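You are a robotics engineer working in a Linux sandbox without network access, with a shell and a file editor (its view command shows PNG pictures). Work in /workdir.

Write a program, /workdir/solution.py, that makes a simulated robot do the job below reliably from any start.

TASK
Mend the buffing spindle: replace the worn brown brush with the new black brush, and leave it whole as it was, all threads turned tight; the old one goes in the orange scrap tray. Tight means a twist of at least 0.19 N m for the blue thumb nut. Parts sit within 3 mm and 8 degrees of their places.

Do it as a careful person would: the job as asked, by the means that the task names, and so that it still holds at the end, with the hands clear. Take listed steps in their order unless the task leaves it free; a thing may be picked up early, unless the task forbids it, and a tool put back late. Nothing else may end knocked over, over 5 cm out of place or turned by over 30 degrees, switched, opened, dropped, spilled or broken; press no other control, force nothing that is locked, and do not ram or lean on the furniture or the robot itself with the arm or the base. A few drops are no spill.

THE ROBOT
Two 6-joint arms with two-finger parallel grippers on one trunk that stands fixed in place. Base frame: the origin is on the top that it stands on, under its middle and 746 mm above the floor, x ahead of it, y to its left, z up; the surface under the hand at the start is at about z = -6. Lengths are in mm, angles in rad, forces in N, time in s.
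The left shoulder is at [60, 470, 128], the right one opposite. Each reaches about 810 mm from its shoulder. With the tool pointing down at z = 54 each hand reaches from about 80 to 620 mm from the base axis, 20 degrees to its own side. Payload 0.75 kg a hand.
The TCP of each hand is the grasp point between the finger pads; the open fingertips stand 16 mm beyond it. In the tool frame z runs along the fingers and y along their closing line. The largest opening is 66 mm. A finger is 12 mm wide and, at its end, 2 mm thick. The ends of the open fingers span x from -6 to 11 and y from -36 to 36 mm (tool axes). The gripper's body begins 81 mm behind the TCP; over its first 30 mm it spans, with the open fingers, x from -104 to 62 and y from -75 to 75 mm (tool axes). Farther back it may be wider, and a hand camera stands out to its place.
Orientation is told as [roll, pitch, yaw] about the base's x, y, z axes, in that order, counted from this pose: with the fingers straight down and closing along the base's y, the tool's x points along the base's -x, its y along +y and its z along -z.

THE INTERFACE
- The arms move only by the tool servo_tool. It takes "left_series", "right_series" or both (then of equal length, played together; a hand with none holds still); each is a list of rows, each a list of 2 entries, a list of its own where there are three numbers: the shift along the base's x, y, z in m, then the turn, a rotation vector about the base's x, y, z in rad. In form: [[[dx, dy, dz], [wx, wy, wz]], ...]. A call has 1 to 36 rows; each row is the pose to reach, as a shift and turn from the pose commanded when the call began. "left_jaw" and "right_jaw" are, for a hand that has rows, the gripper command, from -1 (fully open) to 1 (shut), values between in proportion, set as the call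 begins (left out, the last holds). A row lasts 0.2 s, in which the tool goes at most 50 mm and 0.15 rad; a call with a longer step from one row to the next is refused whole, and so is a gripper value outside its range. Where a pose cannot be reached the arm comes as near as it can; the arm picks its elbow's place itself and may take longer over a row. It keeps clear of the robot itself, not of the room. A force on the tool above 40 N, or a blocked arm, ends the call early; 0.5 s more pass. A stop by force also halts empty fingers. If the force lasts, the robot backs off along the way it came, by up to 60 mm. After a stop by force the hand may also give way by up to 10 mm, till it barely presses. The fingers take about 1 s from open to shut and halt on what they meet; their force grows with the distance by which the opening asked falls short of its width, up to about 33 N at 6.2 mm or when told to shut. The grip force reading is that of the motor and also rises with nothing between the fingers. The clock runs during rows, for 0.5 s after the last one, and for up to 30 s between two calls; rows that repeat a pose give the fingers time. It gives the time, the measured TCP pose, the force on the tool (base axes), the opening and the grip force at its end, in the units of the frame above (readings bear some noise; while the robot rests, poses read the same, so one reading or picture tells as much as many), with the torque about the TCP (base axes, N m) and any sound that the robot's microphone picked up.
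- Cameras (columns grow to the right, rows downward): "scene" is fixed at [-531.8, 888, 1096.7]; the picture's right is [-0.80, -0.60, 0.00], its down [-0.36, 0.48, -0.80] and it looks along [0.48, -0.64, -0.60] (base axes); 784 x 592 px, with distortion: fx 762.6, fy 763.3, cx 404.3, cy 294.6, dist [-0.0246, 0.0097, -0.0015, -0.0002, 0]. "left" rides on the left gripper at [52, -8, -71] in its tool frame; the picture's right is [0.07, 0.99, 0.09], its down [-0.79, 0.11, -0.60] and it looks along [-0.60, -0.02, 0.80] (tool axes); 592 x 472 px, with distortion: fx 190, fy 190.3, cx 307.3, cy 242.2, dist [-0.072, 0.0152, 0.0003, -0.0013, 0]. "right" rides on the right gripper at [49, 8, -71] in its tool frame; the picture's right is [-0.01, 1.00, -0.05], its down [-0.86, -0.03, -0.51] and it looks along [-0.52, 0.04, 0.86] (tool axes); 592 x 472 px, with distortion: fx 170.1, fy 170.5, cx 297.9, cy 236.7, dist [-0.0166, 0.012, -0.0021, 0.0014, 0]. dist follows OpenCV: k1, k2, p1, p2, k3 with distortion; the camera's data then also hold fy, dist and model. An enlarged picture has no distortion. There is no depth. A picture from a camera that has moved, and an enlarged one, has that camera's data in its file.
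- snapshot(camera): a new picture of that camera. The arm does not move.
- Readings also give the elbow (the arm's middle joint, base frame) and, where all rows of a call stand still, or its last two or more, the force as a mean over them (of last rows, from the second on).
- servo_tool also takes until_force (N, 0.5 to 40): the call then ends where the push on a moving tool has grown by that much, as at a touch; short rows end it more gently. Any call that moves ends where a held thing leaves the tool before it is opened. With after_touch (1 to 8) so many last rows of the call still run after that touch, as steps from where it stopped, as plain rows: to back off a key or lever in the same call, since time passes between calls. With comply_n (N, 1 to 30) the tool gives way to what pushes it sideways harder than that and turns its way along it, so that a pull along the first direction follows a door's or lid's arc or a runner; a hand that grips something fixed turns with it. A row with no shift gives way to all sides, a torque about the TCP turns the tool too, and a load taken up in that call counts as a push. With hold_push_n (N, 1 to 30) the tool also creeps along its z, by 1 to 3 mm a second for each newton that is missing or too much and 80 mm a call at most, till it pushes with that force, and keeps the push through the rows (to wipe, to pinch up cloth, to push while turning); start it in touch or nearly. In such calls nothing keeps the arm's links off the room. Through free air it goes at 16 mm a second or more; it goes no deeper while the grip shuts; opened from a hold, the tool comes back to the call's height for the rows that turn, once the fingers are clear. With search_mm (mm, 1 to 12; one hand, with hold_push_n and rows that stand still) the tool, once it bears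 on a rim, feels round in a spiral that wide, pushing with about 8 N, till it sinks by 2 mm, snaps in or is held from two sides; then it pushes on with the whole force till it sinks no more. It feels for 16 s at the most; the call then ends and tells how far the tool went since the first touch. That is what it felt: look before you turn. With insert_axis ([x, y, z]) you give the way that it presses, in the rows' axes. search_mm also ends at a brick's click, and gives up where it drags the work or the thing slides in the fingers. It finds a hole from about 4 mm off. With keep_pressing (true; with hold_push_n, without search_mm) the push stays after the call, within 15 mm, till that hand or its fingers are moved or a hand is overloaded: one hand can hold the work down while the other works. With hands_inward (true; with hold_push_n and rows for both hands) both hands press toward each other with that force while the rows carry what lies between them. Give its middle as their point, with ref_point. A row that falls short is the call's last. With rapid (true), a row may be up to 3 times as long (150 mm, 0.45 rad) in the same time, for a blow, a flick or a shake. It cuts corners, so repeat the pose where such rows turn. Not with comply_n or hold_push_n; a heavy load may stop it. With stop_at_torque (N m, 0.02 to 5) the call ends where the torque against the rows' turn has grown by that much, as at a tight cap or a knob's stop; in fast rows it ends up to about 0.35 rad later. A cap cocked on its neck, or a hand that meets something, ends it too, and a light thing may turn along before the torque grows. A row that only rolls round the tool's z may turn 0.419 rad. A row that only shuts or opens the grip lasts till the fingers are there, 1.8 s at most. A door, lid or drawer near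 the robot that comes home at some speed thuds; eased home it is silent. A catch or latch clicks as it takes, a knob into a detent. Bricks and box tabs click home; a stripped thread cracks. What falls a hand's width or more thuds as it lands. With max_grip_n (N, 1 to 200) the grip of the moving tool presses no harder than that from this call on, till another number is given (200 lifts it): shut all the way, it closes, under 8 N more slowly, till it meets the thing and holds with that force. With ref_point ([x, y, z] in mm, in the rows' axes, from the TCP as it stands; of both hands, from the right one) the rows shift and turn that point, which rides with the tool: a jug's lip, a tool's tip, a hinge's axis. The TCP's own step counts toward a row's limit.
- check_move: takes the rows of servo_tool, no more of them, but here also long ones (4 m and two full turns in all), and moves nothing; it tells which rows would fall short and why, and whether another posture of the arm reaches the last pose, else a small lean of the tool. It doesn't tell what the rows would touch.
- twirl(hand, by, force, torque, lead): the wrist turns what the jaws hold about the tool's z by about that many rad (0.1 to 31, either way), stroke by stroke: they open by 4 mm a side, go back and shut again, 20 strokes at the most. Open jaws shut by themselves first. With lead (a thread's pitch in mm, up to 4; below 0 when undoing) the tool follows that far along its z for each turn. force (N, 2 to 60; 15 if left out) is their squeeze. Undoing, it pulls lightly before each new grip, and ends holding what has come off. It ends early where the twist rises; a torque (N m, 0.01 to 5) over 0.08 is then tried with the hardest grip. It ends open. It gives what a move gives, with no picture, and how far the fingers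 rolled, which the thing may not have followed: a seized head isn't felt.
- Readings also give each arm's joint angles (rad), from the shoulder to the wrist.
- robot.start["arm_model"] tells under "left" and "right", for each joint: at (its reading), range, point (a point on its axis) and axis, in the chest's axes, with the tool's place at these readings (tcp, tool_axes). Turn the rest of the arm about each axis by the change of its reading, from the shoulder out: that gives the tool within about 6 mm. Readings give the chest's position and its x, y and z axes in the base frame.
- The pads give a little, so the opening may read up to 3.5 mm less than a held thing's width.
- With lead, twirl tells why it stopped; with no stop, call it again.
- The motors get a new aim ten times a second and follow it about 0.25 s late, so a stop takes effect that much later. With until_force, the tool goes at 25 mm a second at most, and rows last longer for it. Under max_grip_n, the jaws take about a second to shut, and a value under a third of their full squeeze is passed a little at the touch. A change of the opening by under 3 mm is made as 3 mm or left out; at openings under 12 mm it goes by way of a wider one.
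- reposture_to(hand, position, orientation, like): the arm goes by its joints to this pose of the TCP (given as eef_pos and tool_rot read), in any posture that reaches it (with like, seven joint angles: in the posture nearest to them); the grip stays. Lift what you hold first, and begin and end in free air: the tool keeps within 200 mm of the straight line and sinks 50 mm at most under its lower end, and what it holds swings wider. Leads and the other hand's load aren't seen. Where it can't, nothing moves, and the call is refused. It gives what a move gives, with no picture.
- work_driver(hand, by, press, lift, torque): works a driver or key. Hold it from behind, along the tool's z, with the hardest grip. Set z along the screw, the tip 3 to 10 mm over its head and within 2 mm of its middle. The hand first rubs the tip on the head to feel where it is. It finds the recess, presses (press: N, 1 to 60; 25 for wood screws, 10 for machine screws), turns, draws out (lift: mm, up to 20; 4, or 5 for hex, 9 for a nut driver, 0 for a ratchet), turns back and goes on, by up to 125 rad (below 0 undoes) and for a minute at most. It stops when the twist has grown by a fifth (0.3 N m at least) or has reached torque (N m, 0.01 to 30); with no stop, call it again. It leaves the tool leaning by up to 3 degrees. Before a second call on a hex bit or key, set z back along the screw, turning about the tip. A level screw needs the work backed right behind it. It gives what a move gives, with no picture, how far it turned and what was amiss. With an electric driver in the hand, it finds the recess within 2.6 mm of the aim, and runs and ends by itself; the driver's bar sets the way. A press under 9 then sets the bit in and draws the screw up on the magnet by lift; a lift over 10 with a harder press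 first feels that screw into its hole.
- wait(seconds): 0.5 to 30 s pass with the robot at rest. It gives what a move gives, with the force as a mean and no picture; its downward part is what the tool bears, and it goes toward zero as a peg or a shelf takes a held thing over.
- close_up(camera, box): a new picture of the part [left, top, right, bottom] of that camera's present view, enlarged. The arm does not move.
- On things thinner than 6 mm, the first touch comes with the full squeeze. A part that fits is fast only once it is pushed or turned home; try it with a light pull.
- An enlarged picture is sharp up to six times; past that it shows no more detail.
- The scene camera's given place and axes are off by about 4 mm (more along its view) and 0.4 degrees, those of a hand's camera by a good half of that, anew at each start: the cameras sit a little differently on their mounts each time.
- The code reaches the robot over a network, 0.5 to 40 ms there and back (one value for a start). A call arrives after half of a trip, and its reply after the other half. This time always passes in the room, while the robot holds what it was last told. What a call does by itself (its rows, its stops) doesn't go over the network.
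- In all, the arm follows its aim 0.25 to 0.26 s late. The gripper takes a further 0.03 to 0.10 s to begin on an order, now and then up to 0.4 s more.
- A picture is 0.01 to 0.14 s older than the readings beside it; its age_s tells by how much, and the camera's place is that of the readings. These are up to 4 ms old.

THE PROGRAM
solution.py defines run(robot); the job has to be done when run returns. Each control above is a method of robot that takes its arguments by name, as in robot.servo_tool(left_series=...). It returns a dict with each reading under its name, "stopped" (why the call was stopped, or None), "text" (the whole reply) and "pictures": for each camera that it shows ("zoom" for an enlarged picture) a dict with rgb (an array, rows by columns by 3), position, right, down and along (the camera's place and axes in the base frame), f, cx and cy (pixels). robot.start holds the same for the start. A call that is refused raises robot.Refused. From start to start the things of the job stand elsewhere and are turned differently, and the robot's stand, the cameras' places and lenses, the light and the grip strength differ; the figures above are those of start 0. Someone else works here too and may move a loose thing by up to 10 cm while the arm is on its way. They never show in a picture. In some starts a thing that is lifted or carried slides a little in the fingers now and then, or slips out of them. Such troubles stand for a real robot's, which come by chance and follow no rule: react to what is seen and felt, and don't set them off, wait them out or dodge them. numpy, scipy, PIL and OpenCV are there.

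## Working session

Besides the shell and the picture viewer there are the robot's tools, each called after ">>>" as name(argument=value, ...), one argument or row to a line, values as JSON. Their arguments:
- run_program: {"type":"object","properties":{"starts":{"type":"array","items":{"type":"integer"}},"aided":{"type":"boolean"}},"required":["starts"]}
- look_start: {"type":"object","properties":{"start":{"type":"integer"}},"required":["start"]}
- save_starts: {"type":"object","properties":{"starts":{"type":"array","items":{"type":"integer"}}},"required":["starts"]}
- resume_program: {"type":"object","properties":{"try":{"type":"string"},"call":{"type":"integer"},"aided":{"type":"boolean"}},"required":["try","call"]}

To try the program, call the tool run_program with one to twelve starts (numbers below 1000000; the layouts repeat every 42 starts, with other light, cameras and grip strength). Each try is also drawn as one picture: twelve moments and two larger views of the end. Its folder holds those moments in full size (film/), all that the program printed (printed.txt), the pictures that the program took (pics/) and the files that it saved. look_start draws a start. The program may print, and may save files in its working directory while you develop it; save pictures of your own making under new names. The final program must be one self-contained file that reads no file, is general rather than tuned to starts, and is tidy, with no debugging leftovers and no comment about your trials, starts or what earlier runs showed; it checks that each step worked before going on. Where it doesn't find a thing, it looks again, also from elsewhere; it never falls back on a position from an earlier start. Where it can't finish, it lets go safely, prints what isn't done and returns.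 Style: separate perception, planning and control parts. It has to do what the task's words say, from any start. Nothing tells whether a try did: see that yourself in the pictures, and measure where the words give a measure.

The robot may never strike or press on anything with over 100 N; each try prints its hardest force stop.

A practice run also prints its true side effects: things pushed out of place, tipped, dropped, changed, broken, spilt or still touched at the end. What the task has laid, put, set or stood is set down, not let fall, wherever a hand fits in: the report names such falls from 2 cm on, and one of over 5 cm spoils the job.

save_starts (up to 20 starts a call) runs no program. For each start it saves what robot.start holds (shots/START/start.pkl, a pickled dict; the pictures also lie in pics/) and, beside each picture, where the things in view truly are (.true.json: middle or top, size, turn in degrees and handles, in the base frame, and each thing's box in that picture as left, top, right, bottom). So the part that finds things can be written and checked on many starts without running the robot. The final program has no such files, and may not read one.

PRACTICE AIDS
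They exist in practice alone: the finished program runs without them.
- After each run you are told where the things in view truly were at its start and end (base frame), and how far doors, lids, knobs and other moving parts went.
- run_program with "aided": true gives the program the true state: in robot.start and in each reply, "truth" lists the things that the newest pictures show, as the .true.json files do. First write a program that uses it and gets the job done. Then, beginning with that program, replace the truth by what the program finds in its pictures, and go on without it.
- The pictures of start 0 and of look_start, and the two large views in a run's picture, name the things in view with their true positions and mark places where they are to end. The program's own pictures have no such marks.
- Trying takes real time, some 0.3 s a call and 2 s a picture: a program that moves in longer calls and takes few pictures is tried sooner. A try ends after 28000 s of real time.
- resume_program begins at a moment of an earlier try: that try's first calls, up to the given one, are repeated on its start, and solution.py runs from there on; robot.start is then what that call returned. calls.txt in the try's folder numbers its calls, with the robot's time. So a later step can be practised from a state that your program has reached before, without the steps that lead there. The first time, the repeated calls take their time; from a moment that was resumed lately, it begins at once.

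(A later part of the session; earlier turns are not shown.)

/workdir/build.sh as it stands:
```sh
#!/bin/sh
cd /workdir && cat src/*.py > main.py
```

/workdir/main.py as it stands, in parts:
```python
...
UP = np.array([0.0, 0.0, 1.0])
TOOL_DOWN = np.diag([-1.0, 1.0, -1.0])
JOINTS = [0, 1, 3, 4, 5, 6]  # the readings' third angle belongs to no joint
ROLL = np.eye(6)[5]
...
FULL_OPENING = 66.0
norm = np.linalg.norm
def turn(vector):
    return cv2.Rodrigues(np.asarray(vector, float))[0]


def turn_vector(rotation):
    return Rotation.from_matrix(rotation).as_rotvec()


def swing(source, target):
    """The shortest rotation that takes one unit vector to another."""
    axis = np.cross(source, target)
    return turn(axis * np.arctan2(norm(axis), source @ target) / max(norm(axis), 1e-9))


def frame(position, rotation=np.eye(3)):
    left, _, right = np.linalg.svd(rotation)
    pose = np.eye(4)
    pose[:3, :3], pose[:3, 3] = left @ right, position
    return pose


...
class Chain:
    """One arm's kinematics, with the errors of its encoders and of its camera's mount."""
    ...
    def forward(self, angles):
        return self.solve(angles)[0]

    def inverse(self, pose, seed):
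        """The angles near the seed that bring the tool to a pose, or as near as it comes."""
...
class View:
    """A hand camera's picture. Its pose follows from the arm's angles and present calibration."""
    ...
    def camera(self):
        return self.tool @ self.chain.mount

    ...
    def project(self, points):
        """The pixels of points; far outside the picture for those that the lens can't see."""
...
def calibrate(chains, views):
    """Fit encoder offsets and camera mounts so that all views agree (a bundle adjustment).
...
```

>>> run_program(
  starts=[8,21],
  aided=true,
)

```text
start 8: the program ran to its end; ended at 110 s after 47 calls; force stops 0; side effects: none; picture: runs/014_start8/film.png
truly, at the start (base frame, mm): buffing spindle middle [206.0, 41.0, 66.0], turned -144.0 degrees; cotton buffing wheel middle [206.0, 41.0, 38.0], turned -144.0 degrees; new black brush middle [386.0, 269.0, 26.0], turned 23.0 degrees; clamp flange middle [206.0, 41.0, 112.0], turned -144.0 degrees; blue thumb nut middle [206.0, 41.0, 128.0], turned -144.0 degrees; worn brown brush middle [206.0, 41.0, 85.0], turned -144.0 degrees; scrap top [310.0, -179.0, 0.0], turned -92.0 degrees; brush board middle [354.0, 242.0, 7.0], turned -110.0 degrees; orange scrap tray middle [310.0, -179.0, 12.0], turned -92.0 degrees; leaflet middle [569.0, -36.0, 129.0], turned -97.0 degrees; red plug middle [197.0, -444.0, 2.0], turned 28.0 degrees; red lead middle [286.0, -481.0, -1.0]
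truly, at the end (base frame, mm): buffing spindle middle [206.0, 41.0, 66.0], turned -144.0 degrees; cotton buffing wheel middle [206.0, 41.0, 38.0], turned -144.0 degrees; new black brush middle [386.0, 269.0, 26.0], turned 23.0 degrees; clamp flange middle [206.0, 41.0, 112.0], turned -144.0 degrees; blue thumb nut middle [206.0, 41.0, 128.0], turned -144.0 degrees; worn brown brush middle [206.0, 41.0, 85.0], turned -144.0 degrees; scrap top [310.0, -179.0, 0.0], turned -92.0 degrees; brush board middle [354.0, 242.0, 7.0], turned -110.0 degrees; leaflet middle [569.0, -36.0, 129.0], turned -97.0 degrees; red plug middle [197.0, -444.0, 2.0], turned 28.0 degrees; orange scrap tray middle [310.0, -179.0, 12.0], turned -92.0 degrees; red lead middle [286.0, -481.0, -1.0]; red plug middle [224.0, -561.0, 2.0], turned 131.0 degrees
  goto [4.] 
  goto [3.9] 
0 [30  0  0]arr [ -1  34 -24   1  27  -6] |  [ -1  33 -23   1  27  -6] |  [ -1  33 -23   1  27  -6] | [301.3  97.  189.6]
0 [-30   0   0]arr [ 0  2 -2  1 19  1] |  [ 0  3 -4  1 22  1] |  [ 0  3 -4  1 22  1] | [298.3 100.8 197.2]
0 [ 0 30  0]arr [-3  3 -5  1 23 -6] |  [-3  4 -7  1 24 -6] |  [-3  4 -7  1 24 -6] | [299.5 101.4 197.6]
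0.01 [30  0  0]arr [  1  31 -23   1  27  -4] |  [  0  30 -20   3  26  -6] |  [  0  30 -21   3  27  -5] | [300.5  97.3 190. ]
0.01 [-30   0   0]arr [ 0  2 -2  1 15 -3] |  [ 0  3 -3  1 16 -6] |  [ 0  4 -6  1 18 -3] | [298.9  99.7 197.2]
0.01 [ 0 30  0]arr [ -2   1   1   1  13 -10] |  [-2  4 -6  1 18 -8] |  [ -2   7 -11   1  25  -4] | [299.6 100.4 197.4]
0.05 [30  0  0]arr [  0  32 -25   1  30  -9] |  [  0  29 -17   4  23 -14] |  [  0  29 -17   1  23 -10] | [300.8  97.5 189.6]
0.05 [-30   0   0]arr [-2  1 -1  4 17 -4] |  [ -2   7 -11   5  23 -11] |  [ -2   8 -13   4  25 -11] | [299.3  99.7 197.7]
0.05 [ 0 30  0]arr [-2  1 -3  3 17 -6] |  [ -2   6 -10   3  23 -10] |  [ -2   6 -10   3  23  -3] | [299.5 100.  197.5]
0.14 [30  0  0]arr [ -1  33 -24   3  27  -7] |  [ -1  27 -13   1  19  -9] |  [ -1  27 -14   1  20  -6] | [300.9  97.8 189.5]
0.14 [-30   0   0]arr [ 3  0  3  0 12  1] |  [  1   4  -5   3  17 -12] |  [ 1  5 -8  1 18 -9] | [298.8  99.3 197.3]
0.14 [ 0 30  0]arr [ 1 -1  2 -1 14 -6] |  [  0   3  -6   1  17 -12] |  [  0   3  -5   3  17 -14] | [298.9  99.7 197.4]
0.4 [30  0  0]arr [ -4  29 -19   3  21 -10] |  [ -3  26 -13   1  18 -12] |  [ -2  27 -14   1  20 -13] | [301.2  98.  189.5]
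0.4 [-30   0   0]arr [ 2  1 -3  0 17 -3] |  [-1  2 -3  1 16 -7] |  [ -1   4  -7   1  20 -11] | [299.2 100.1 197.5]
0.4 [ 0 30  0]arr [-5  2 -3  1 18 -9] |  [ -2   5  -9   3  22 -12] |  [ -1   6  -9   3  22 -13] | [299.2 100.1 197.5]

start 21: the program ran to its end; ended at 111 s after 47 calls; force stops 0; side effects: none; picture: runs/014_start21/film.png
truly, at the start (base frame, mm): buffing spindle middle [256.0, -16.0, 63.0], turned -128.0 degrees; cotton buffing wheel middle [256.0, -16.0, 35.0], turned -128.0 degrees; new black brush middle [301.0, 215.0, 23.0], turned -112.0 degrees; clamp flange middle [256.0, -16.0, 109.0], turned -128.0 degrees; blue thumb nut middle [256.0, -16.0, 124.0], turned 0.0 degrees; worn brown brush middle [256.0, -16.0, 81.0], turned -128.0 degrees; scrap top [361.0, -247.0, -2.0], turned -92.0 degrees; orange scrap tray middle [361.0, -247.0, 9.0], turned -92.0 degrees; brush board middle [353.0, 239.0, 4.0], turned -70.0 degrees; red lead middle [352.0, -454.0, -4.0]; leaflet middle [605.0, -47.0, 126.0], turned -89.0 degrees; red plug middle [245.0, -516.0, 0.0], turned 131.0 degrees; red plug middle [363.0, -543.0, 0.0], turned 174.0 degrees
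truly, at the end (base frame, mm): buffing spindle middle [256.0, -16.0, 63.0], turned -128.0 degrees; cotton buffing wheel middle [256.0, -16.0, 35.0], turned -128.0 degrees; new black brush middle [301.0, 215.0, 23.0], turned -112.0 degrees; clamp flange middle [256.0, -16.0, 109.0], turned -128.0 degrees; blue thumb nut middle [256.0, -16.0, 124.0], turned 0.0 degrees; worn brown brush middle [256.0, -16.0, 81.0], turned -128.0 degrees; scrap top [361.0, -247.0, -2.0], turned -92.0 degrees; brush board middle [353.0, 239.0, 4.0], turned -70.0 degrees; orange scrap tray middle [361.0, -247.0, 9.0], turned -92.0 degrees; leaflet middle [605.0, -47.0, 126.0], turned -89.0 degrees; red plug middle [245.0, -516.0, 0.0], turned 131.0 degrees; red lead middle [352.0, -454.0, -4.0]; red plug middle [363.0, -543.0, 0.0], turned 174.0 degrees
  goto [1.7] 
  goto [4.] 
0 [30  0  0]arr [ -3  27 -26   1  36  -9] |  [ -3  25 -23   1  35  -9] |  [ -3  25 -23   1  35  -9] | [299.  104.7 197.9]
0 [-30   0   0]arr [ 2 -3 -5  2 26  0] |  [ 2 -2 -6  2 27  0] |  [ 2 -2 -6  2 27  0] | [295.3 106.7 204.8]
0 [ 0 30  0]arr [  0   1 -10   2  29  -6] |  [ 1  1 -9  2 27 -6] |  [ 1  1 -9  2 27 -6] | [296.3 106.3 204.4]
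0.01 [30  0  0]arr [ -3  25 -27   1  38  -9] |  [ -3  24 -23   2  33  -7] |  [ -2  23 -22   2  31  -8] | [299.1 104.2 198.4]
0.01 [-30   0   0]arr [ 2 -2 -7  0 22 -2] |  [  1   5 -19   2  34  -6] |  [  1   5 -18   2  34  -8] | [296.6 105.7 205.3]
0.01 [ 0 30  0]arr [  0   4 -19   2  34  -4] |  [  0   6 -21   2  36  -9] |  [  0   5 -20   2  34  -7] | [297.  105.6 205.8]
0.05 [30  0  0]arr [  0  28 -28   1  37 -11] |  [ -1  20 -18   2  28 -14] |  [ -1  21 -16   2  26  -7] | [298.3 104.1 197.6]
0.05 [-30   0   0]arr [-1 -1 -6  0 18 -3] |  [ -2   6 -16   5  31 -16] |  [ -2   5 -15   6  29 -11] | [297.1 105.7 204.3]
0.05 [ 0 30  0]arr [ -2  -1 -11   5  30 -10] |  [ -2   4 -15   5  33 -10] |  [ -3   6 -19   6  33 -12] | [297.5 105.8 204.8]
0.14 [30  0  0]arr [ -4  29 -27   5  35 -11] |  [ -3  22 -20   5  30  -9] |  [ -3  21 -19   5  29 -14] | [298.9 104.3 198.6]
0.14 [-30   0   0]arr [ -1   6 -12   6  24  -5] |  [  0   6 -17   5  31 -13] |  [  0   6 -17   5  31 -11] | [296.6 105.2 204.4]
0.14 [ 0 30  0]arr [ -4  -2  -4   5  25 -12] |  [ -4   4 -13   5  28 -13] |  [ -4   3 -15   5  29 -11] | [297.9 106.5 204.8]
0.4 [30  0  0]arr [  0  25 -29   6  38  -7] |  [ -2  21 -20   5  36 -13] |  [ -1  20 -19   4  34 -16] | [297.5 104.8 198.7]
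0.4 [-30   0   0]arr [ -1   1 -11   4  27  -7] |  [ -2   2 -13   4  27 -15] |  [ -2   2 -13   4  27 -13] | [297.2 106.  204.8]
0.4 [ 0 30  0]arr [ -2  -2  -7   4  23 -11] |  [ -3   3 -16   4  28 -14] |  [ -2   3 -17   4  28 -15] | [297.5 105.5 205.4]
```

```bash
cd /workdir && cat > src/f_control.py <<'E'


# ======================================================================================
# Control
# ======================================================================================


class Trouble(Exception):
    """A step didn't work."""


class Arm:
    """Moves one arm in calibrated coordinates and keeps track of what it has been told."""

    FRICTION = np.array([0.0, 0.010, 0.0, 0.0, 0.0, 0.0])  # the shoulder trails its aim by this much
    SHIVER = np.array([1, 0, -1, 0])  # small rolls of the wrist free the other joints

    def __init__(self, robot, hand, start=None):
        self.robot, self.hand, self.chain = robot, hand, Chain(start or robot.start, hand)
        self.side = np.sign(self.chain.shoulder[1])
        self.lens = View((start or robot.start)["pictures"][hand], self.chain, self.chain.rest)
        rest = self.chain.rest_tool
        self.aim = self.chain.inverse(frame(rest[:3, 3], swing(rest[:3, 2], -UP) @ rest[:3, :3]), self.chain.rest)
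        self.trail = np.zeros(6)
        self.read(robot.start)

    def read(self, reply):
        get = lambda name: np.array(reply[f"{self.hand}_{name}"])
        pose = frame(get("eef_pos"), Rotation.from_euler("xyz", get("tool_rot")).as_matrix() @ TOOL_DOWN)
        self.reading = self.chain.inverse(pose, get("joint angles")[JOINTS])
        self.width, self.force, self.moment = float(get("width")), get("wrist_force"), get("moment")
        self.stopped = reply.get("stopped")
        self.reply = reply

    @property
    def angles(self):
        return self.reading + self.chain.offsets

    @property
    def tool(self):
        return self.chain.forward(self.angles)

    def play(self, aims, width=None, **options):
        """Send joint aims as rows. Gives False if the robot stopped them."""
        if width is not None:
            options[f"{self.hand}_jaw"] = float(np.clip(1 - 2 * width / FULL_OPENING, -1, 1))
        for first in range(0, len(aims), 36):
            batch, origin = aims[first:first + 36], self.chain.forward(self.aim)
            rows = [[((pose[:3, 3] - origin[:3, 3]) / 1000).tolist(),
                     turn_vector(pose[:3, :3] @ origin[:3, :3].T).tolist()] for pose in map(self.chain.forward, batch)]
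            reply = self.robot.servo_tool(**{f"{self.hand}_series": rows}, **options)
            self.read(reply)
            self.aim = np.array(batch[-1])
            if "now the measured" in reply["text"]:
                self.aim, self.trail = self.reading.copy(), np.zeros(6)
            if self.stopped:
                return False
        return True

    def follow(self, path, shiver=0.0, **options):
        """Go through true joint angles, leading them by what the joints trail."""
        offset, last, aims = self.aim - self.trail - self.angles, self.angles, []
        for row, angles in enumerate(path, -len(path)):
            self.trail = np.clip(self.trail + (angles - last) * self.FRICTION / 0.003, -self.FRICTION, self.FRICTION)
            aims.append(angles + self.trail + offset + ROLL * shiver * self.SHIVER[row % 4])
            last = angles
        done = self.play(aims, **options)
        if done:
            self.trail = np.clip(self.aim - offset - self.angles, -self.FRICTION, self.FRICTION)
        return done

    def line(self, goal, step):
        """Joint angles along the straight way to a pose."""
        start = self.tool
        shift, rotation = goal[:3, 3] - start[:3, 3], turn_vector(goal[:3, :3] @ start[:3, :3].T)
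        path, count = [self.angles], int(max(norm(shift) / step, norm(rotation) / 0.08)) + 1
        for share in np.arange(1, count + 1) / count:
            pose = frame(start[:3, 3] + share * shift, turn(share * rotation) @ start[:3, :3])
            path.append(self.chain.inverse(pose, path[-1]))
        return path[1:]

    def move(self, goal, step=25.0, linger=2, **options):
        path = self.line(goal, step)
        return self.follow(path + path[-1:] * linger, **options)

    def settle(self, goal, step=15.0, tolerance=0.6, tries=6):
        """Go to a pose in free air and correct until the readings agree with it."""
        for _ in range(tries):
            if not self.move(goal, step, linger=7, shiver=0.06):
                return False
            miss = self.tool[:3, 3] - goal[:3, 3]
            self.log.append(miss.round(1))
            if norm(miss * [1, 1, 0.35]) < tolerance and norm(self.tool[:3, 2] - goal[:3, 2]) < 0.008:
                break
        return True
    log=[]

    def roll(self, angle, step=0.4, **options):
        """Turn the last joint alone to an angle."""
        change = angle - self.aim[5]
        count = int(abs(change) / step) + 1
        return self.play([self.aim + ROLL * change * (row + 1) / count for row in range(count)], **options)

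    def set_jaws(self, width, **options):
        return self.play([self.aim] * 2, width, **options)

    def look(self):
        return View(self.robot.snapshot(camera=self.hand)["pictures"][self.hand], self.chain, self.reading)

    def look_at(self, point, radius):
        """An enlarged picture of what lies within a radius of a point."""
        self.lens.angles = self.reading
        size = np.array(self.lens.rgb.shape[1::-1])
        pixels = self.lens.project(point + radius * np.vstack([np.eye(3), -np.eye(3)]) @ self.lens.camera[:3, :3].T)
        extent = size * np.clip(np.max(np.ptp(pixels, axis=0) / size), 1 / 6, 0.99)
        corner = np.clip((pixels.min(0) + pixels.max(0) - extent) / 2, 0, size - 1 - extent)
        reply = self.robot.close_up(camera=self.hand, box=np.r_[corner, corner + extent].astype(int).tolist())
        return View(reply["pictures"]["zoom"], self.chain, self.reading)
E
cat > src/e_planning.py <<'E'


# ======================================================================================
# Planning
# ======================================================================================

# Poses of the left hand (x, y, z, roll, pitch, yaw) that show the whole bench from many sides.
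SURVEY = [(330, 130, 290, 0.15, 0.30, 0.2), (210, 20, 270, -0.10, 0.10, 0.0), (260, 110, 260, 0.00, -0.40, 1.0),
          (175, 130, 220, 0.20, -0.10, 0.4), (190, 170, 320, 0.00, 0.15, -0.3), (180, 320, 230, 0.10, -0.30, -0.4),
          (210, 300, 310, -0.20, 0.10, 0.1), (340, 330, 280, -0.20, 0.30, -0.7), (300, 200, 230, -0.30, -0.35, -1.5),
          (320, 80, 230, -0.10, -0.10, -0.6)]
RESTING = (230, 340, 300, 0.0, 0.0, -0.5)


def side_pose(side, x, y, z, roll, pitch, yaw):
    """A pose given for the left hand, mirrored if it is for the right."""
    return frame([x, side * y, z], Rotation.from_euler("xyz", [side * roll, pitch, side * yaw]).as_matrix() @ TOOL_DOWN)


def upright(chain, position, spin=0.0):
    """The tool straight down, its camera towards the shoulder and then turned anticlockwise by spin."""
    away = position - chain.shoulder
    return frame(position, turn(UP * (np.arctan2(away[1], away[0]) + spin)) @ TOOL_DOWN)
E
./build.sh; cat > dev.py <<'E'
import sys; sys.path.insert(0,'/workdir')
import main,pickle,os,time
from main import *
np.set_printoptions(precision=1,suppress=True,linewidth=200)
def TR(r): return {t['name']:t for t in r.get('truth',[])}
def tr(a,names=('nut','spindle')): return [(t['name'][-6:],t['centre'],t['yaw'],t['tilt']) for t in a.reply.get('truth',[]) if any(n in t['name'] for n in names)]
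def show(a,tag,names=()):
    T=a.tool;r=a.reply
    print(tag,r['clock'],T[:3,3],'tilt',np.degrees(T[:2,2]),'q6 %.2f'%a.reading[5],'lag',((a.reading-a.aim)*1000).round().astype(int),'F',a.force,'Mz',a.moment[2],'w',a.width,r[a.hand+'_grasp_force'],r.get('stopped') or '',*[l for l in r['text'].split('\n') if not l.startswith(('left_','right_','clock','chest','left joints','right joints','stop'))],*tr(a,names))
E
cat > solution.py <<'E'
import sys; sys.path.insert(0,'/workdir')
from dev import *
def run(robot):
    arms=[Arm(robot,h) for h in('left','right')];T=TR(robot.start);views=[];more=[]
    arms[1].move(side_pose(-1,*RESTING))
    for a in arms:
        for p in SURVEY:
            a.move(side_pose(a.side,*p),35,linger=3);views.append(a.look());show(a,'s')
        a.move(side_pose(a.side,*RESTING),35)
    t=time.time();print(calibrate([a.chain for a in arms],views)*1000,time.time()-t)
    e,cov,cnt=calibrate.dbg;k=np.r_[[1000]*6,1,1,1,[1000]*3];print(e[:24].reshape(2,12)*k,cnt)
    nut=np.array(T['buffing spindle']['centre']);nut[2]=T['buffing spindle']['foot_top_z'][1]
    w=min(arms,key=lambda a:norm((nut-a.chain.shoulder)[:2]))
    for a,p,name,dz in((w,nut,'nut',35),(arms[0],np.array(T['new black brush']['centre'])+[0,0,21],'new',70)):
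        a.move(upright(a.chain,np.r_[p[:2],190]));a.settle(upright(a.chain,p+[0,0,dz]));print(a.log);a.log.clear()
        for q6 in(-2.1,0,2.1):
            a.roll(q6);show(a,name);more.append((name,a.look(),a.look_at(p,35)))
        a.roll(0);a.move(upright(a.chain,np.r_[p[:2],190]));a.move(side_pose(a.side,*RESTING),35)
    pickle.dump(dict(start=robot.start,views=views,more=more,chains=[a.chain for a in arms],T=T),open('log.pkl','wb'))
    print(' '*1500)
E
```

```text
(no output)
```

>>> run_program(
  starts=[8,21,3,14,26,11],
  aided=true,
)

```text
start 8: the program ran to its end; ended at 117 s after 75 calls; force stops 0; side effects: none; picture: runs/015_start8/film.png
truly, at the start (base frame, mm): buffing spindle middle [206.0, 41.0, 66.0], turned -144.0 degrees; cotton buffing wheel middle [206.0, 41.0, 38.0], turned -144.0 degrees; new black brush middle [386.0, 269.0, 26.0], turned 23.0 degrees; clamp flange middle [206.0, 41.0, 112.0], turned -144.0 degrees; blue thumb nut middle [206.0, 41.0, 128.0], turned -144.0 degrees; worn brown brush middle [206.0, 41.0, 85.0], turned -144.0 degrees; scrap top [310.0, -179.0, 0.0], turned -92.0 degrees; brush board middle [354.0, 242.0, 7.0], turned -110.0 degrees; orange scrap tray middle [310.0, -179.0, 12.0], turned -92.0 degrees; leaflet middle [569.0, -36.0, 129.0], turned -97.0 degrees; red plug middle [197.0, -444.0, 2.0], turned 28.0 degrees; red lead middle [286.0, -481.0, -1.0]
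truly, at the end (base frame, mm): buffing spindle middle [206.0, 41.0, 66.0], turned -144.0 degrees; cotton buffing wheel middle [206.0, 41.0, 38.0], turned -144.0 degrees; new black brush middle [386.0, 269.0, 26.0], turned 23.0 degrees; clamp flange middle [206.0, 41.0, 112.0], turned -144.0 degrees; blue thumb nut middle [206.0, 41.0, 128.0], turned -144.0 degrees; worn brown brush middle [206.0, 41.0, 85.0], turned -144.0 degrees; scrap top [310.0, -179.0, 0.0], turned -92.0 degrees; red plug middle [197.0, -444.0, 2.0], turned 28.0 degrees; brush board middle [354.0, 242.0, 7.0], turned -110.0 degrees; red lead middle [286.0, -481.0, -1.0]; white plug middle [261.0, 562.0, 2.0], turned -111.0 degrees; orange scrap tray middle [310.0, -179.0, 12.0], turned -92.0 degrees; red plug middle [224.0, -561.0, 2.0], turned 131.0 degrees; white lead middle [365.0, 552.0, -2.0]; white plug middle [305.0, 627.0, 2.0], turned -137.0 degrees
 2. ]] [ 43 159  20  13 192  58  42  80   5 149  51 181  27  49 216 105  53  14   0  98]
[array([ 1.2, -1.1, -1.2]), array([ 0.3,  0.8, -1.1]), array([ 0.4, -0.1, -0.6])]
nut 86.9 [205.8  42.1 178.5] tilt [-2.1  3.7] q6 -2.13 lag [-11   8  15  33  36 -28] F [-2.9  8.3 -4.1] Mz -0.05 w 65.9 0.0 
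nut 88.7 [207.1  39.3 170.6] tilt [-0.3 -0.1] q6 -0.04 lag [ -8 -33 103  24 -83 -37] F [  3.3 -10.9   1.8] Mz 0.03 w 65.9 0.1 
nut 90.4 [206.4  42.9 177.8] tilt [3.1 3.5] q6 2.10 lag [ 24 -17  57 -49 -11  -5] F [-2.9  9.  -3.2] Mz -0.01 w 65.9 0.1 
[array([ 3.8, -1.3, -1.2]), array([ 0.7,  0.2, -2.6]), array([-0.2, -0. , -0.5])]
new 107.9 [384.7 269.3 121.9] tilt [-4.1  1.7] q6 -2.15 lag [-24  10  11  30  34 -46] F [-6.5  3.2 -1.2] Mz 0.03 w 65.9 0.0 
new 109.7 [387.6 269.2 117.3] tilt [-0.1 -0.2] q6 -0.06 lag [-23 -26  74  23 -70 -60] F [ 5.7 -2.8 -0.9] Mz 0.04 w 65.9 0.0 
new 111.5 [384.8 270.6 121.1] tilt [0.1 4.8] q6 2.10 lag [ 16 -12  43 -54  -8   2] F [-5.4  4.5 -1.8] Mz 0.04 w 65.9 0.1

start 21: the program ran to its end; ended at 127 s after 79 calls; force stops 0; side effects: none; picture: runs/015_start21/film.png
truly, at the start (base frame, mm): buffing spindle middle [256.0, -16.0, 63.0], turned -128.0 degrees; cotton buffing wheel middle [256.0, -16.0, 35.0], turned -128.0 degrees; new black brush middle [301.0, 215.0, 23.0], turned -112.0 degrees; clamp flange middle [256.0, -16.0, 109.0], turned -128.0 degrees; blue thumb nut middle [256.0, -16.0, 124.0], turned 0.0 degrees; worn brown brush middle [256.0, -16.0, 81.0], turned -128.0 degrees; scrap top [361.0, -247.0, -2.0], turned -92.0 degrees; orange scrap tray middle [361.0, -247.0, 9.0], turned -92.0 degrees; brush board middle [353.0, 239.0, 4.0], turned -70.0 degrees; red lead middle [352.0, -454.0, -4.0]; leaflet middle [605.0, -47.0, 126.0], turned -89.0 degrees; red plug middle [245.0, -516.0, 0.0], turned 131.0 degrees; red plug middle [363.0, -543.0, 0.0], turned 174.0 degrees
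truly, at the end (base frame, mm): buffing spindle middle [256.0, -16.0, 63.0], turned -128.0 degrees; cotton buffing wheel middle [256.0, -16.0, 35.0], turned -128.0 degrees; new black brush middle [301.0, 215.0, 23.0], turned -112.0 degrees; clamp flange middle [256.0, -16.0, 109.0], turned -128.0 degrees; blue thumb nut middle [256.0, -16.0, 124.0], turned 0.0 degrees; worn brown brush middle [256.0, -16.0, 81.0], turned -128.0 degrees; scrap top [361.0, -247.0, -2.0], turned -92.0 degrees; brush board middle [353.0, 239.0, 4.0], turned -70.0 degrees; white plug middle [191.0, 524.0, 0.0], turned -61.0 degrees; white plug middle [176.0, 552.0, 0.0], turned -171.0 degrees; orange scrap tray middle [361.0, -247.0, 9.0], turned -92.0 degrees; red lead middle [352.0, -454.0, -4.0]; red plug middle [245.0, -516.0, 0.0], turned 131.0 degrees; white lead middle [266.0, 583.0, -4.0]; red plug middle [363.0, -543.0, 0.0], turned 174.0 degrees
y([ 0.9, -0.8, -0.3]), array([0.7, 0.4, 0.6]), array([ 0.3, -0.7, -1.2]), array([-0. , -0.8, -0.3]), array([0.3, 0.1, 0.8])]
nut 94.2 [255.2 -15.4 168.2] tilt [-3.2 -3.1] q6 -2.17 lag [-13 -85 156  34 -22 -74] F [-4.  -9.8 -3. ] Mz 0.0 w 66.0 0.0 
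nut 96.0 [257.  -13.8 157.1] tilt [-0.8 -0.8] q6 -0.08 lag [  -6 -123  256   13 -135  -78] F [ 4.6 11.9  1.3] Mz 0.03 w 66.0 0.0 
nut 97.9 [255.4 -16.3 169.1] tilt [ 1.4 -3.7] q6 2.04 lag [  16 -106  189  -41  -54  -58] F [ -5.1 -10.1  -4. ] Mz -0.01 w 66.0 0.0 
[array([ 5.2, -5.2, -2. ]), array([-0.8,  0.2, -5.8]), array([-0.1,  0.5, -0.8]), array([ 0.2,  0.2, -0.8])]
new 117.9 [299.3 215.5 119.9] tilt [-6.9  4.9] q6 -2.12 lag [ 41  81 -69  63  78 -18] F [-4.4  5.6 -1.2] Mz 0.03 w 66.0 0.1 
new 119.7 [301.7 213.8 114.5] tilt [-0.2 -0.3] q6 -0.02 lag [  52    4   43   42 -103  -18] F [ 4.8 -6.1  0.3] Mz 0.04 w 66.0 0.0 
new 121.5 [299.9 217.8 117.9] tilt [2.  8.9] q6 2.20 lag [122  48 -17 -93  14  98] F [-3.3  4.4 -1.4] Mz -0.08 w 66.0 0.2

start 3: the program ran to its end; ended at 121 s after 75 calls; force stops 0; side effects: none; picture: runs/015_start3/film.png
truly, at the start (base frame, mm): buffing spindle middle [238.0, -66.0, 74.0], turned -107.0 degrees; cotton buffing wheel middle [238.0, -66.0, 44.0], turned -107.0 degrees; new black brush middle [297.0, 65.0, 31.0], turned 64.0 degrees; clamp flange middle [238.0, -66.0, 123.0], turned -107.0 degrees; blue thumb nut middle [238.0, -66.0, 139.0], turned -107.0 degrees; worn brown brush middle [238.0, -66.0, 93.0], turned -107.0 degrees; scrap top [261.0, -359.0, 3.0], turned -113.0 degrees; orange scrap tray middle [261.0, -359.0, 14.0], turned -113.0 degrees; white lead middle [295.0, 514.0, 1.0]; white plug middle [214.0, 457.0, 5.0], turned -58.0 degrees; leaflet middle [509.0, -174.0, 132.0], turned -88.0 degrees; white plug middle [208.0, 492.0, 5.0], turned -63.0 degrees; red lead middle [221.0, -659.0, 1.0]; red plug middle [121.0, -637.0, 5.0], turned 99.0 degrees
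truly, at the end (base frame, mm): buffing spindle middle [239.0, -67.0, 74.0], turned -106.0 degrees; cotton buffing wheel middle [239.0, -66.0, 44.0], turned -106.0 degrees; new black brush middle [297.0, 65.0, 31.0], turned 64.0 degrees; clamp flange middle [239.0, -66.0, 123.0], turned -106.0 degrees; blue thumb nut middle [239.0, -67.0, 139.0], turned -106.0 degrees; worn brown brush middle [239.0, -66.0, 93.0], turned -106.0 degrees; scrap top [261.0, -359.0, 3.0], turned -113.0 degrees; orange scrap tray middle [261.0, -359.0, 14.0], turned -113.0 degrees; white plug middle [214.0, 457.0, 5.0], turned -58.0 degrees; white plug middle [208.0, 492.0, 5.0], turned -63.0 degrees; white lead middle [295.0, 514.0, 1.0]; leaflet middle [509.0, -174.0, 132.0], turned -88.0 degrees; brush board middle [275.0, 119.0, 10.0], turned -101.0 degrees
 1.7  -0.2]] [ 41  77  13  32  62   3  37   0   0 126 108  93  51  96 149  75  84  42  19  56]
[array([-0.1,  0.9, -1.3]), array([0.1, 0.1, 0.5])]
nut 86.6 [238.9 -65.9 183.2] tilt [-3.1 -2.5] q6 -2.17 lag [-12 -67 116  31  -7 -68] F [-2.7 -5.6 -2.3] Mz 0.0 w 65.9 0.0 
nut 88.4 [241.5 -63.8 175.8] tilt [-0.8 -0.7] q6 -0.07 lag [ -5 -89 171   9 -86 -73] F [ 4.9 10.6  1.3] Mz -0.01 w 65.9 0.0 
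nut 90.2 [239.3 -66.6 183.1] tilt [ 1.1 -3.6] q6 2.05 lag [ 19 -79 133 -40 -26 -48] F [-3.4 -8.4 -3.8] Mz 0.02 w 65.9 0.0 
[array([ 2.8, -4.2, -3.2]), array([ 1.3,  0.2, -7.2]), array([ 0.6, -0.7, -0.4]), array([ 0.1,  0.3, -0.1])]
new 111.0 [297.   67.  130.9] tilt [-1.9  1.9] q6 -2.17 lag [-59 -77 135  25 -13 -69] F [-6.   8.6 -1.7] Mz 0.05 w 65.9 0.0 
new 112.8 [297.9  64.6 122.4] tilt [-0.3 -0.3] q6 -0.08 lag [-56 -97 194  20 -98 -81] F [ 5.9 -9.5  0.5] Mz 0.02 w 65.9 0.0 
new 114.6 [296.1  67.4 130.3] tilt [2.  2.6] q6 2.05 lag [-30 -97 169 -39 -50 -50] F [-3.2  6.9 -2.2] Mz 0.01 w 65.9 0.0

start 14: the program ran to its end; ended at 125 s after 79 calls; force stops 0; side effects: none; picture: runs/015_start14/film.png
truly, at the start (base frame, mm): buffing spindle middle [367.0, 66.0, 68.0], turned -125.0 degrees; cotton buffing wheel middle [367.0, 66.0, 40.0], turned -125.0 degrees; steel spacer middle [367.0, 66.0, 60.0], turned -125.0 degrees; new black brush middle [375.0, 348.0, 23.0], turned -44.0 degrees; clamp flange middle [367.0, 66.0, 115.0], turned -125.0 degrees; blue thumb nut middle [367.0, 66.0, 131.0], turned -125.0 degrees; worn brown brush middle [367.0, 66.0, 87.0], turned -125.0 degrees; scrap top [343.0, -122.0, 1.0], turned -78.0 degrees; brush board middle [327.0, 257.0, 8.0], turned -64.0 degrees; orange scrap tray middle [343.0, -122.0, 11.0], turned -78.0 degrees; leaflet middle [581.0, 123.0, 130.0], turned -86.0 degrees; red lead middle [308.0, -437.0, 2.0]
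truly, at the end (base frame, mm): buffing spindle middle [367.0, 66.0, 68.0], turned -125.0 degrees; cotton buffing wheel middle [367.0, 66.0, 40.0], turned -125.0 degrees; steel spacer middle [367.0, 66.0, 60.0], turned -125.0 degrees; new black brush middle [375.0, 348.0, 23.0], turned -44.0 degrees; clamp flange middle [367.0, 66.0, 115.0], turned -125.0 degrees; blue thumb nut middle [367.0, 66.0, 131.0], turned -125.0 degrees; worn brown brush middle [367.0, 66.0, 87.0], turned -125.0 degrees; scrap top [343.0, -122.0, 1.0], turned -78.0 degrees; brush board middle [327.0, 257.0, 8.0], turned -64.0 degrees; red lead middle [308.0, -437.0, 2.0]; red plug middle [224.0, -490.0, 3.0], turned 122.0 degrees; red plug middle [264.0, -505.0, 3.0], turned 126.0 degrees; white lead middle [294.0, 560.0, 0.0]; white plug middle [206.0, 595.0, 3.0], turned 69.0 degrees; orange scrap tray middle [343.0, -122.0, 11.0], turned -78.0 degrees; white plug middle [235.0, 644.0, 3.0], turned 62.0 degrees
 array([ 0.9, -0.5,  0.7]), array([ 0.3, -1. , -1.6]), array([-0.9,  1. ,  1.7]), array([ 0.5, -0.5, -2.1]), array([ 0.1,  0.2, -2.6])]
nut 93.3 [366.7  67.5 183. ] tilt [-3.5  3.4] q6 -2.13 lag [-16  23 -12  38  54 -32] F [-8.6 11.6 -4.7] Mz -0.03 w 65.9 0.0 
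nut 95.1 [370.4  65.1 171.7] tilt [-0.5 -0. ] q6 -0.04 lag [ -17  -46  144   33 -112  -45] F [  9.9 -13.5   3.5] Mz 0.01 w 65.9 0.1 
nut 96.8 [366.6  68.6 182.7] tilt [2.4 4.8] q6 2.08 lag [ 20 -28  79 -59 -27 -22] F [-7.1  9.6 -4.9] Mz -0.03 w 65.9 0.0 
[array([ 2.9, -1.9, -0.8]), array([-1.1, -0.3, -1.9]), array([-0.3, -0.2, -1.9]), array([-0.3,  0.5, -0.4])]
new 116.4 [373.4 348.9 119.5] tilt [-5.   1.3] q6 -2.16 lag [-30  17  -2  34  48 -58] F [-6.   2.4 -1.4] Mz -0.02 w 65.9 0.1 
new 118.1 [376.4 348.6 116.3] tilt [-0.2 -0.4] q6 -0.07 lag [-30 -25  59  32 -59 -74] F [ 6.2 -2.4 -0.3] Mz 0.05 w 65.9 0.1 
new 119.9 [372.8 350.3 118.9] tilt [-0.6  5.5] q6 2.11 lag [ 22 -12  37 -63  -3   7] F [-5.7  2.2 -2.7] Mz 0.0 w 65.9 0.1

start 26: the program ran to its end; ended at 122 s after 76 calls; force stops 0; side effects: none; picture: runs/015_start26/film.png
truly, at the start (base frame, mm): buffing spindle middle [396.0, 124.0, 67.0], turned -62.0 degrees; cotton buffing wheel middle [396.0, 124.0, 40.0], turned -62.0 degrees; new black brush middle [365.0, 380.0, 19.0], turned -63.0 degrees; clamp flange middle [396.0, 124.0, 114.0], turned -62.0 degrees; blue thumb nut middle [396.0, 124.0, 129.0], turned -62.0 degrees; worn brown brush middle [396.0, 124.0, 86.0], turned -62.0 degrees; scrap top [322.0, -131.0, 2.0], turned -49.0 degrees; orange scrap tray middle [322.0, -131.0, 14.0], turned -49.0 degrees; brush board middle [308.0, 255.0, 8.0], turned -72.0 degrees; leaflet middle [603.0, 135.0, 130.0], turned -86.0 degrees; red lead middle [311.0, -408.0, 0.0]
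truly, at the end (base frame, mm): buffing spindle middle [396.0, 124.0, 67.0], turned -62.0 degrees; cotton buffing wheel middle [396.0, 124.0, 40.0], turned -62.0 degrees; new black brush middle [365.0, 380.0, 19.0], turned -63.0 degrees; clamp flange middle [396.0, 124.0, 114.0], turned -62.0 degrees; blue thumb nut middle [396.0, 124.0, 129.0], turned -62.0 degrees; worn brown brush middle [396.0, 124.0, 86.0], turned -62.0 degrees; brush board middle [308.0, 255.0, 8.0], turned -72.0 degrees; red lead middle [311.0, -408.0, 0.0]; red plug middle [226.0, -455.0, 3.0], turned -48.0 degrees; red plug middle [264.0, -492.0, 3.0], turned -135.0 degrees; white plug middle [256.0, 587.0, 3.0], turned -68.0 degrees; orange scrap tray middle [322.0, -131.0, 14.0], turned -49.0 degrees
4   0  58   0 142   6   8 137  36   6   0   0 164]
[array([-1.6, -1.7, -0.4]), array([-0. , -0.6, -0.4]), array([ 0.3, -0.2,  1. ])]
nut 89.4 [395.8 125.8 176.3] tilt [-5.4  3.5] q6 -2.15 lag [-32 -28  48  47  51 -52] F [-6.8  8.2 -3.6] Mz 0.02 w 66.0 0.1 
nut 91.2 [398.9 123.6 168.1] tilt [-0.5  0.4] q6 -0.06 lag [ -24  -98  186   26 -115  -57] F [ 8.2 -8.8  2.2] Mz 0.01 w 66.0 0.2 
nut 93.0 [396.8 125.3 176.7] tilt [1.3 6.3] q6 2.07 lag [ 14 -63 105 -66 -14 -35] F [-6.5  8.3 -4.7] Mz -0.05 w 66.0 0.0 
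[array([-0.1,  0.3, -1.9]), array([-1.2,  0.9, -2.2]), array([-1.1, -0.4, -1. ]), array([-0.6, -0. ,  0.1])]
new 112.5 [365.1 380.2 113.8] tilt [-6.1  0.8] q6 -2.20 lag [-63  -9   1  37  78 -99] F [-5.8  1.7 -1.1] Mz 0.06 w 66.0 0.1 
new 114.4 [367.2 380.9 113.1] tilt [ 0.1 -0.4] q6 -0.11 lag [ -61  -72   74   28  -42 -112] F [ 6.8 -2.3  1.2] Mz 0.02 w 66.0 0.1 
new 116.2 [364.5 381.1 113.7] tilt [-1.6  5.8] q6 2.08 lag [ -1 -41  40 -69  26 -24] F [-5.1  2.6 -1. ] Mz -0.01 w 66.0 0.1

start 11: the program ran to its end; ended at 121 s after 76 calls; force stops 0; side effects: none; picture: runs/015_start11/film.png
truly, at the start (base frame, mm): buffing spindle middle [342.0, 132.0, 66.0], turned -33.0 degrees; cotton buffing wheel middle [342.0, 132.0, 38.0], turned -33.0 degrees; new black brush middle [301.0, 327.0, 26.0], turned -16.0 degrees; clamp flange middle [342.0, 132.0, 112.0], turned -33.0 degrees; blue thumb nut middle [342.0, 132.0, 127.0], turned -33.0 degrees; worn brown brush middle [342.0, 132.0, 84.0], turned -33.0 degrees; scrap top [333.0, -145.0, 0.0], turned -80.0 degrees; orange scrap tray middle [333.0, -145.0, 11.0], turned -80.0 degrees; brush board middle [301.0, 327.0, 7.0], turned -97.0 degrees; leaflet middle [582.0, 117.0, 129.0], turned -90.0 degrees; red lead middle [371.0, -399.0, -1.0]; white plug middle [252.0, 600.0, 2.0], turned -71.0 degrees; white plug middle [221.0, 600.0, 2.0], turned -154.0 degrees
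truly, at the end (base frame, mm): buffing spindle middle [342.0, 132.0, 66.0], turned -33.0 degrees; cotton buffing wheel middle [342.0, 132.0, 38.0], turned -33.0 degrees; new black brush middle [301.0, 327.0, 26.0], turned -16.0 degrees; clamp flange middle [342.0, 132.0, 112.0], turned -33.0 degrees; blue thumb nut middle [342.0, 132.0, 127.0], turned -33.0 degrees; worn brown brush middle [342.0, 132.0, 84.0], turned -33.0 degrees; scrap top [333.0, -145.0, 0.0], turned -80.0 degrees; brush board middle [301.0, 327.0, 7.0], turned -97.0 degrees; red plug middle [287.0, -422.0, 2.0], turned -62.0 degrees; red plug middle [284.0, -448.0, 2.0], turned -77.0 degrees; red lead middle [371.0, -399.0, -1.0]; white plug middle [252.0, 600.0, 2.0], turned -71.0 degrees; white plug middle [221.0, 600.0, 2.0], turned -154.0 degrees; orange scrap tray middle [333.0, -145.0, 11.0], turned -80.0 degrees
 160  82   0  60   2 159  22  15 158  46  18   0   0 196]
[array([-1.6, -1.7, -0.1]), array([-0.2, -0.3, -0.4])]
nut 87.5 [342.2 133.1 172. ] tilt [-3.7  3.4] q6 -2.15 lag [-36 -24  54  31  27 -48] F [-5.6  6.2 -2.3] Mz 0.0 w 66.1 0.0 
nut 89.2 [345.8 131.6 164.5] tilt [-0.8  0.8] q6 -0.06 lag [-35 -57 125  21 -76 -62] F [ 6.6 -8.5  1. ] Mz -0.01 w 66.1 0.2 
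nut 91.0 [343.5 132.9 171. ] tilt [1.2 4.9] q6 2.07 lag [ -1 -45  89 -49 -19 -26] F [-5.   6.8 -2.4] Mz -0.01 w 66.1 0.0 
[array([ 0. , -0.4, -2. ]), array([-0.8,  0.6,  0.4]), array([-1.5,  1.6, -2.7]), array([ 0. , -0.7,  0.6]), array([ 0.1, -0.3, -0.9])]
new 112.0 [301.1 327.5 117.7] tilt [-4.8  2. ] q6 -2.20 lag [-70 -10  20  28  44 -95] F [-3.9  3.1 -1.6] Mz 0.05 w 66.1 0.0 
new 113.8 [303.2 325.8 115.5] tilt [-1.  -0.2] q6 -0.11 lag [ -68  -48   65   28  -38 -108] F [ 5.5 -3.6 -1. ] Mz 0.02 w 66.1 0.0 
new 115.5 [301.3 328.2 116.6] tilt [-0.5  4.7] q6 2.08 lag [-18 -35  50 -51   2 -24] F [-3.4  3.1 -0.8] Mz 0.04 w 66.1 0.0
```

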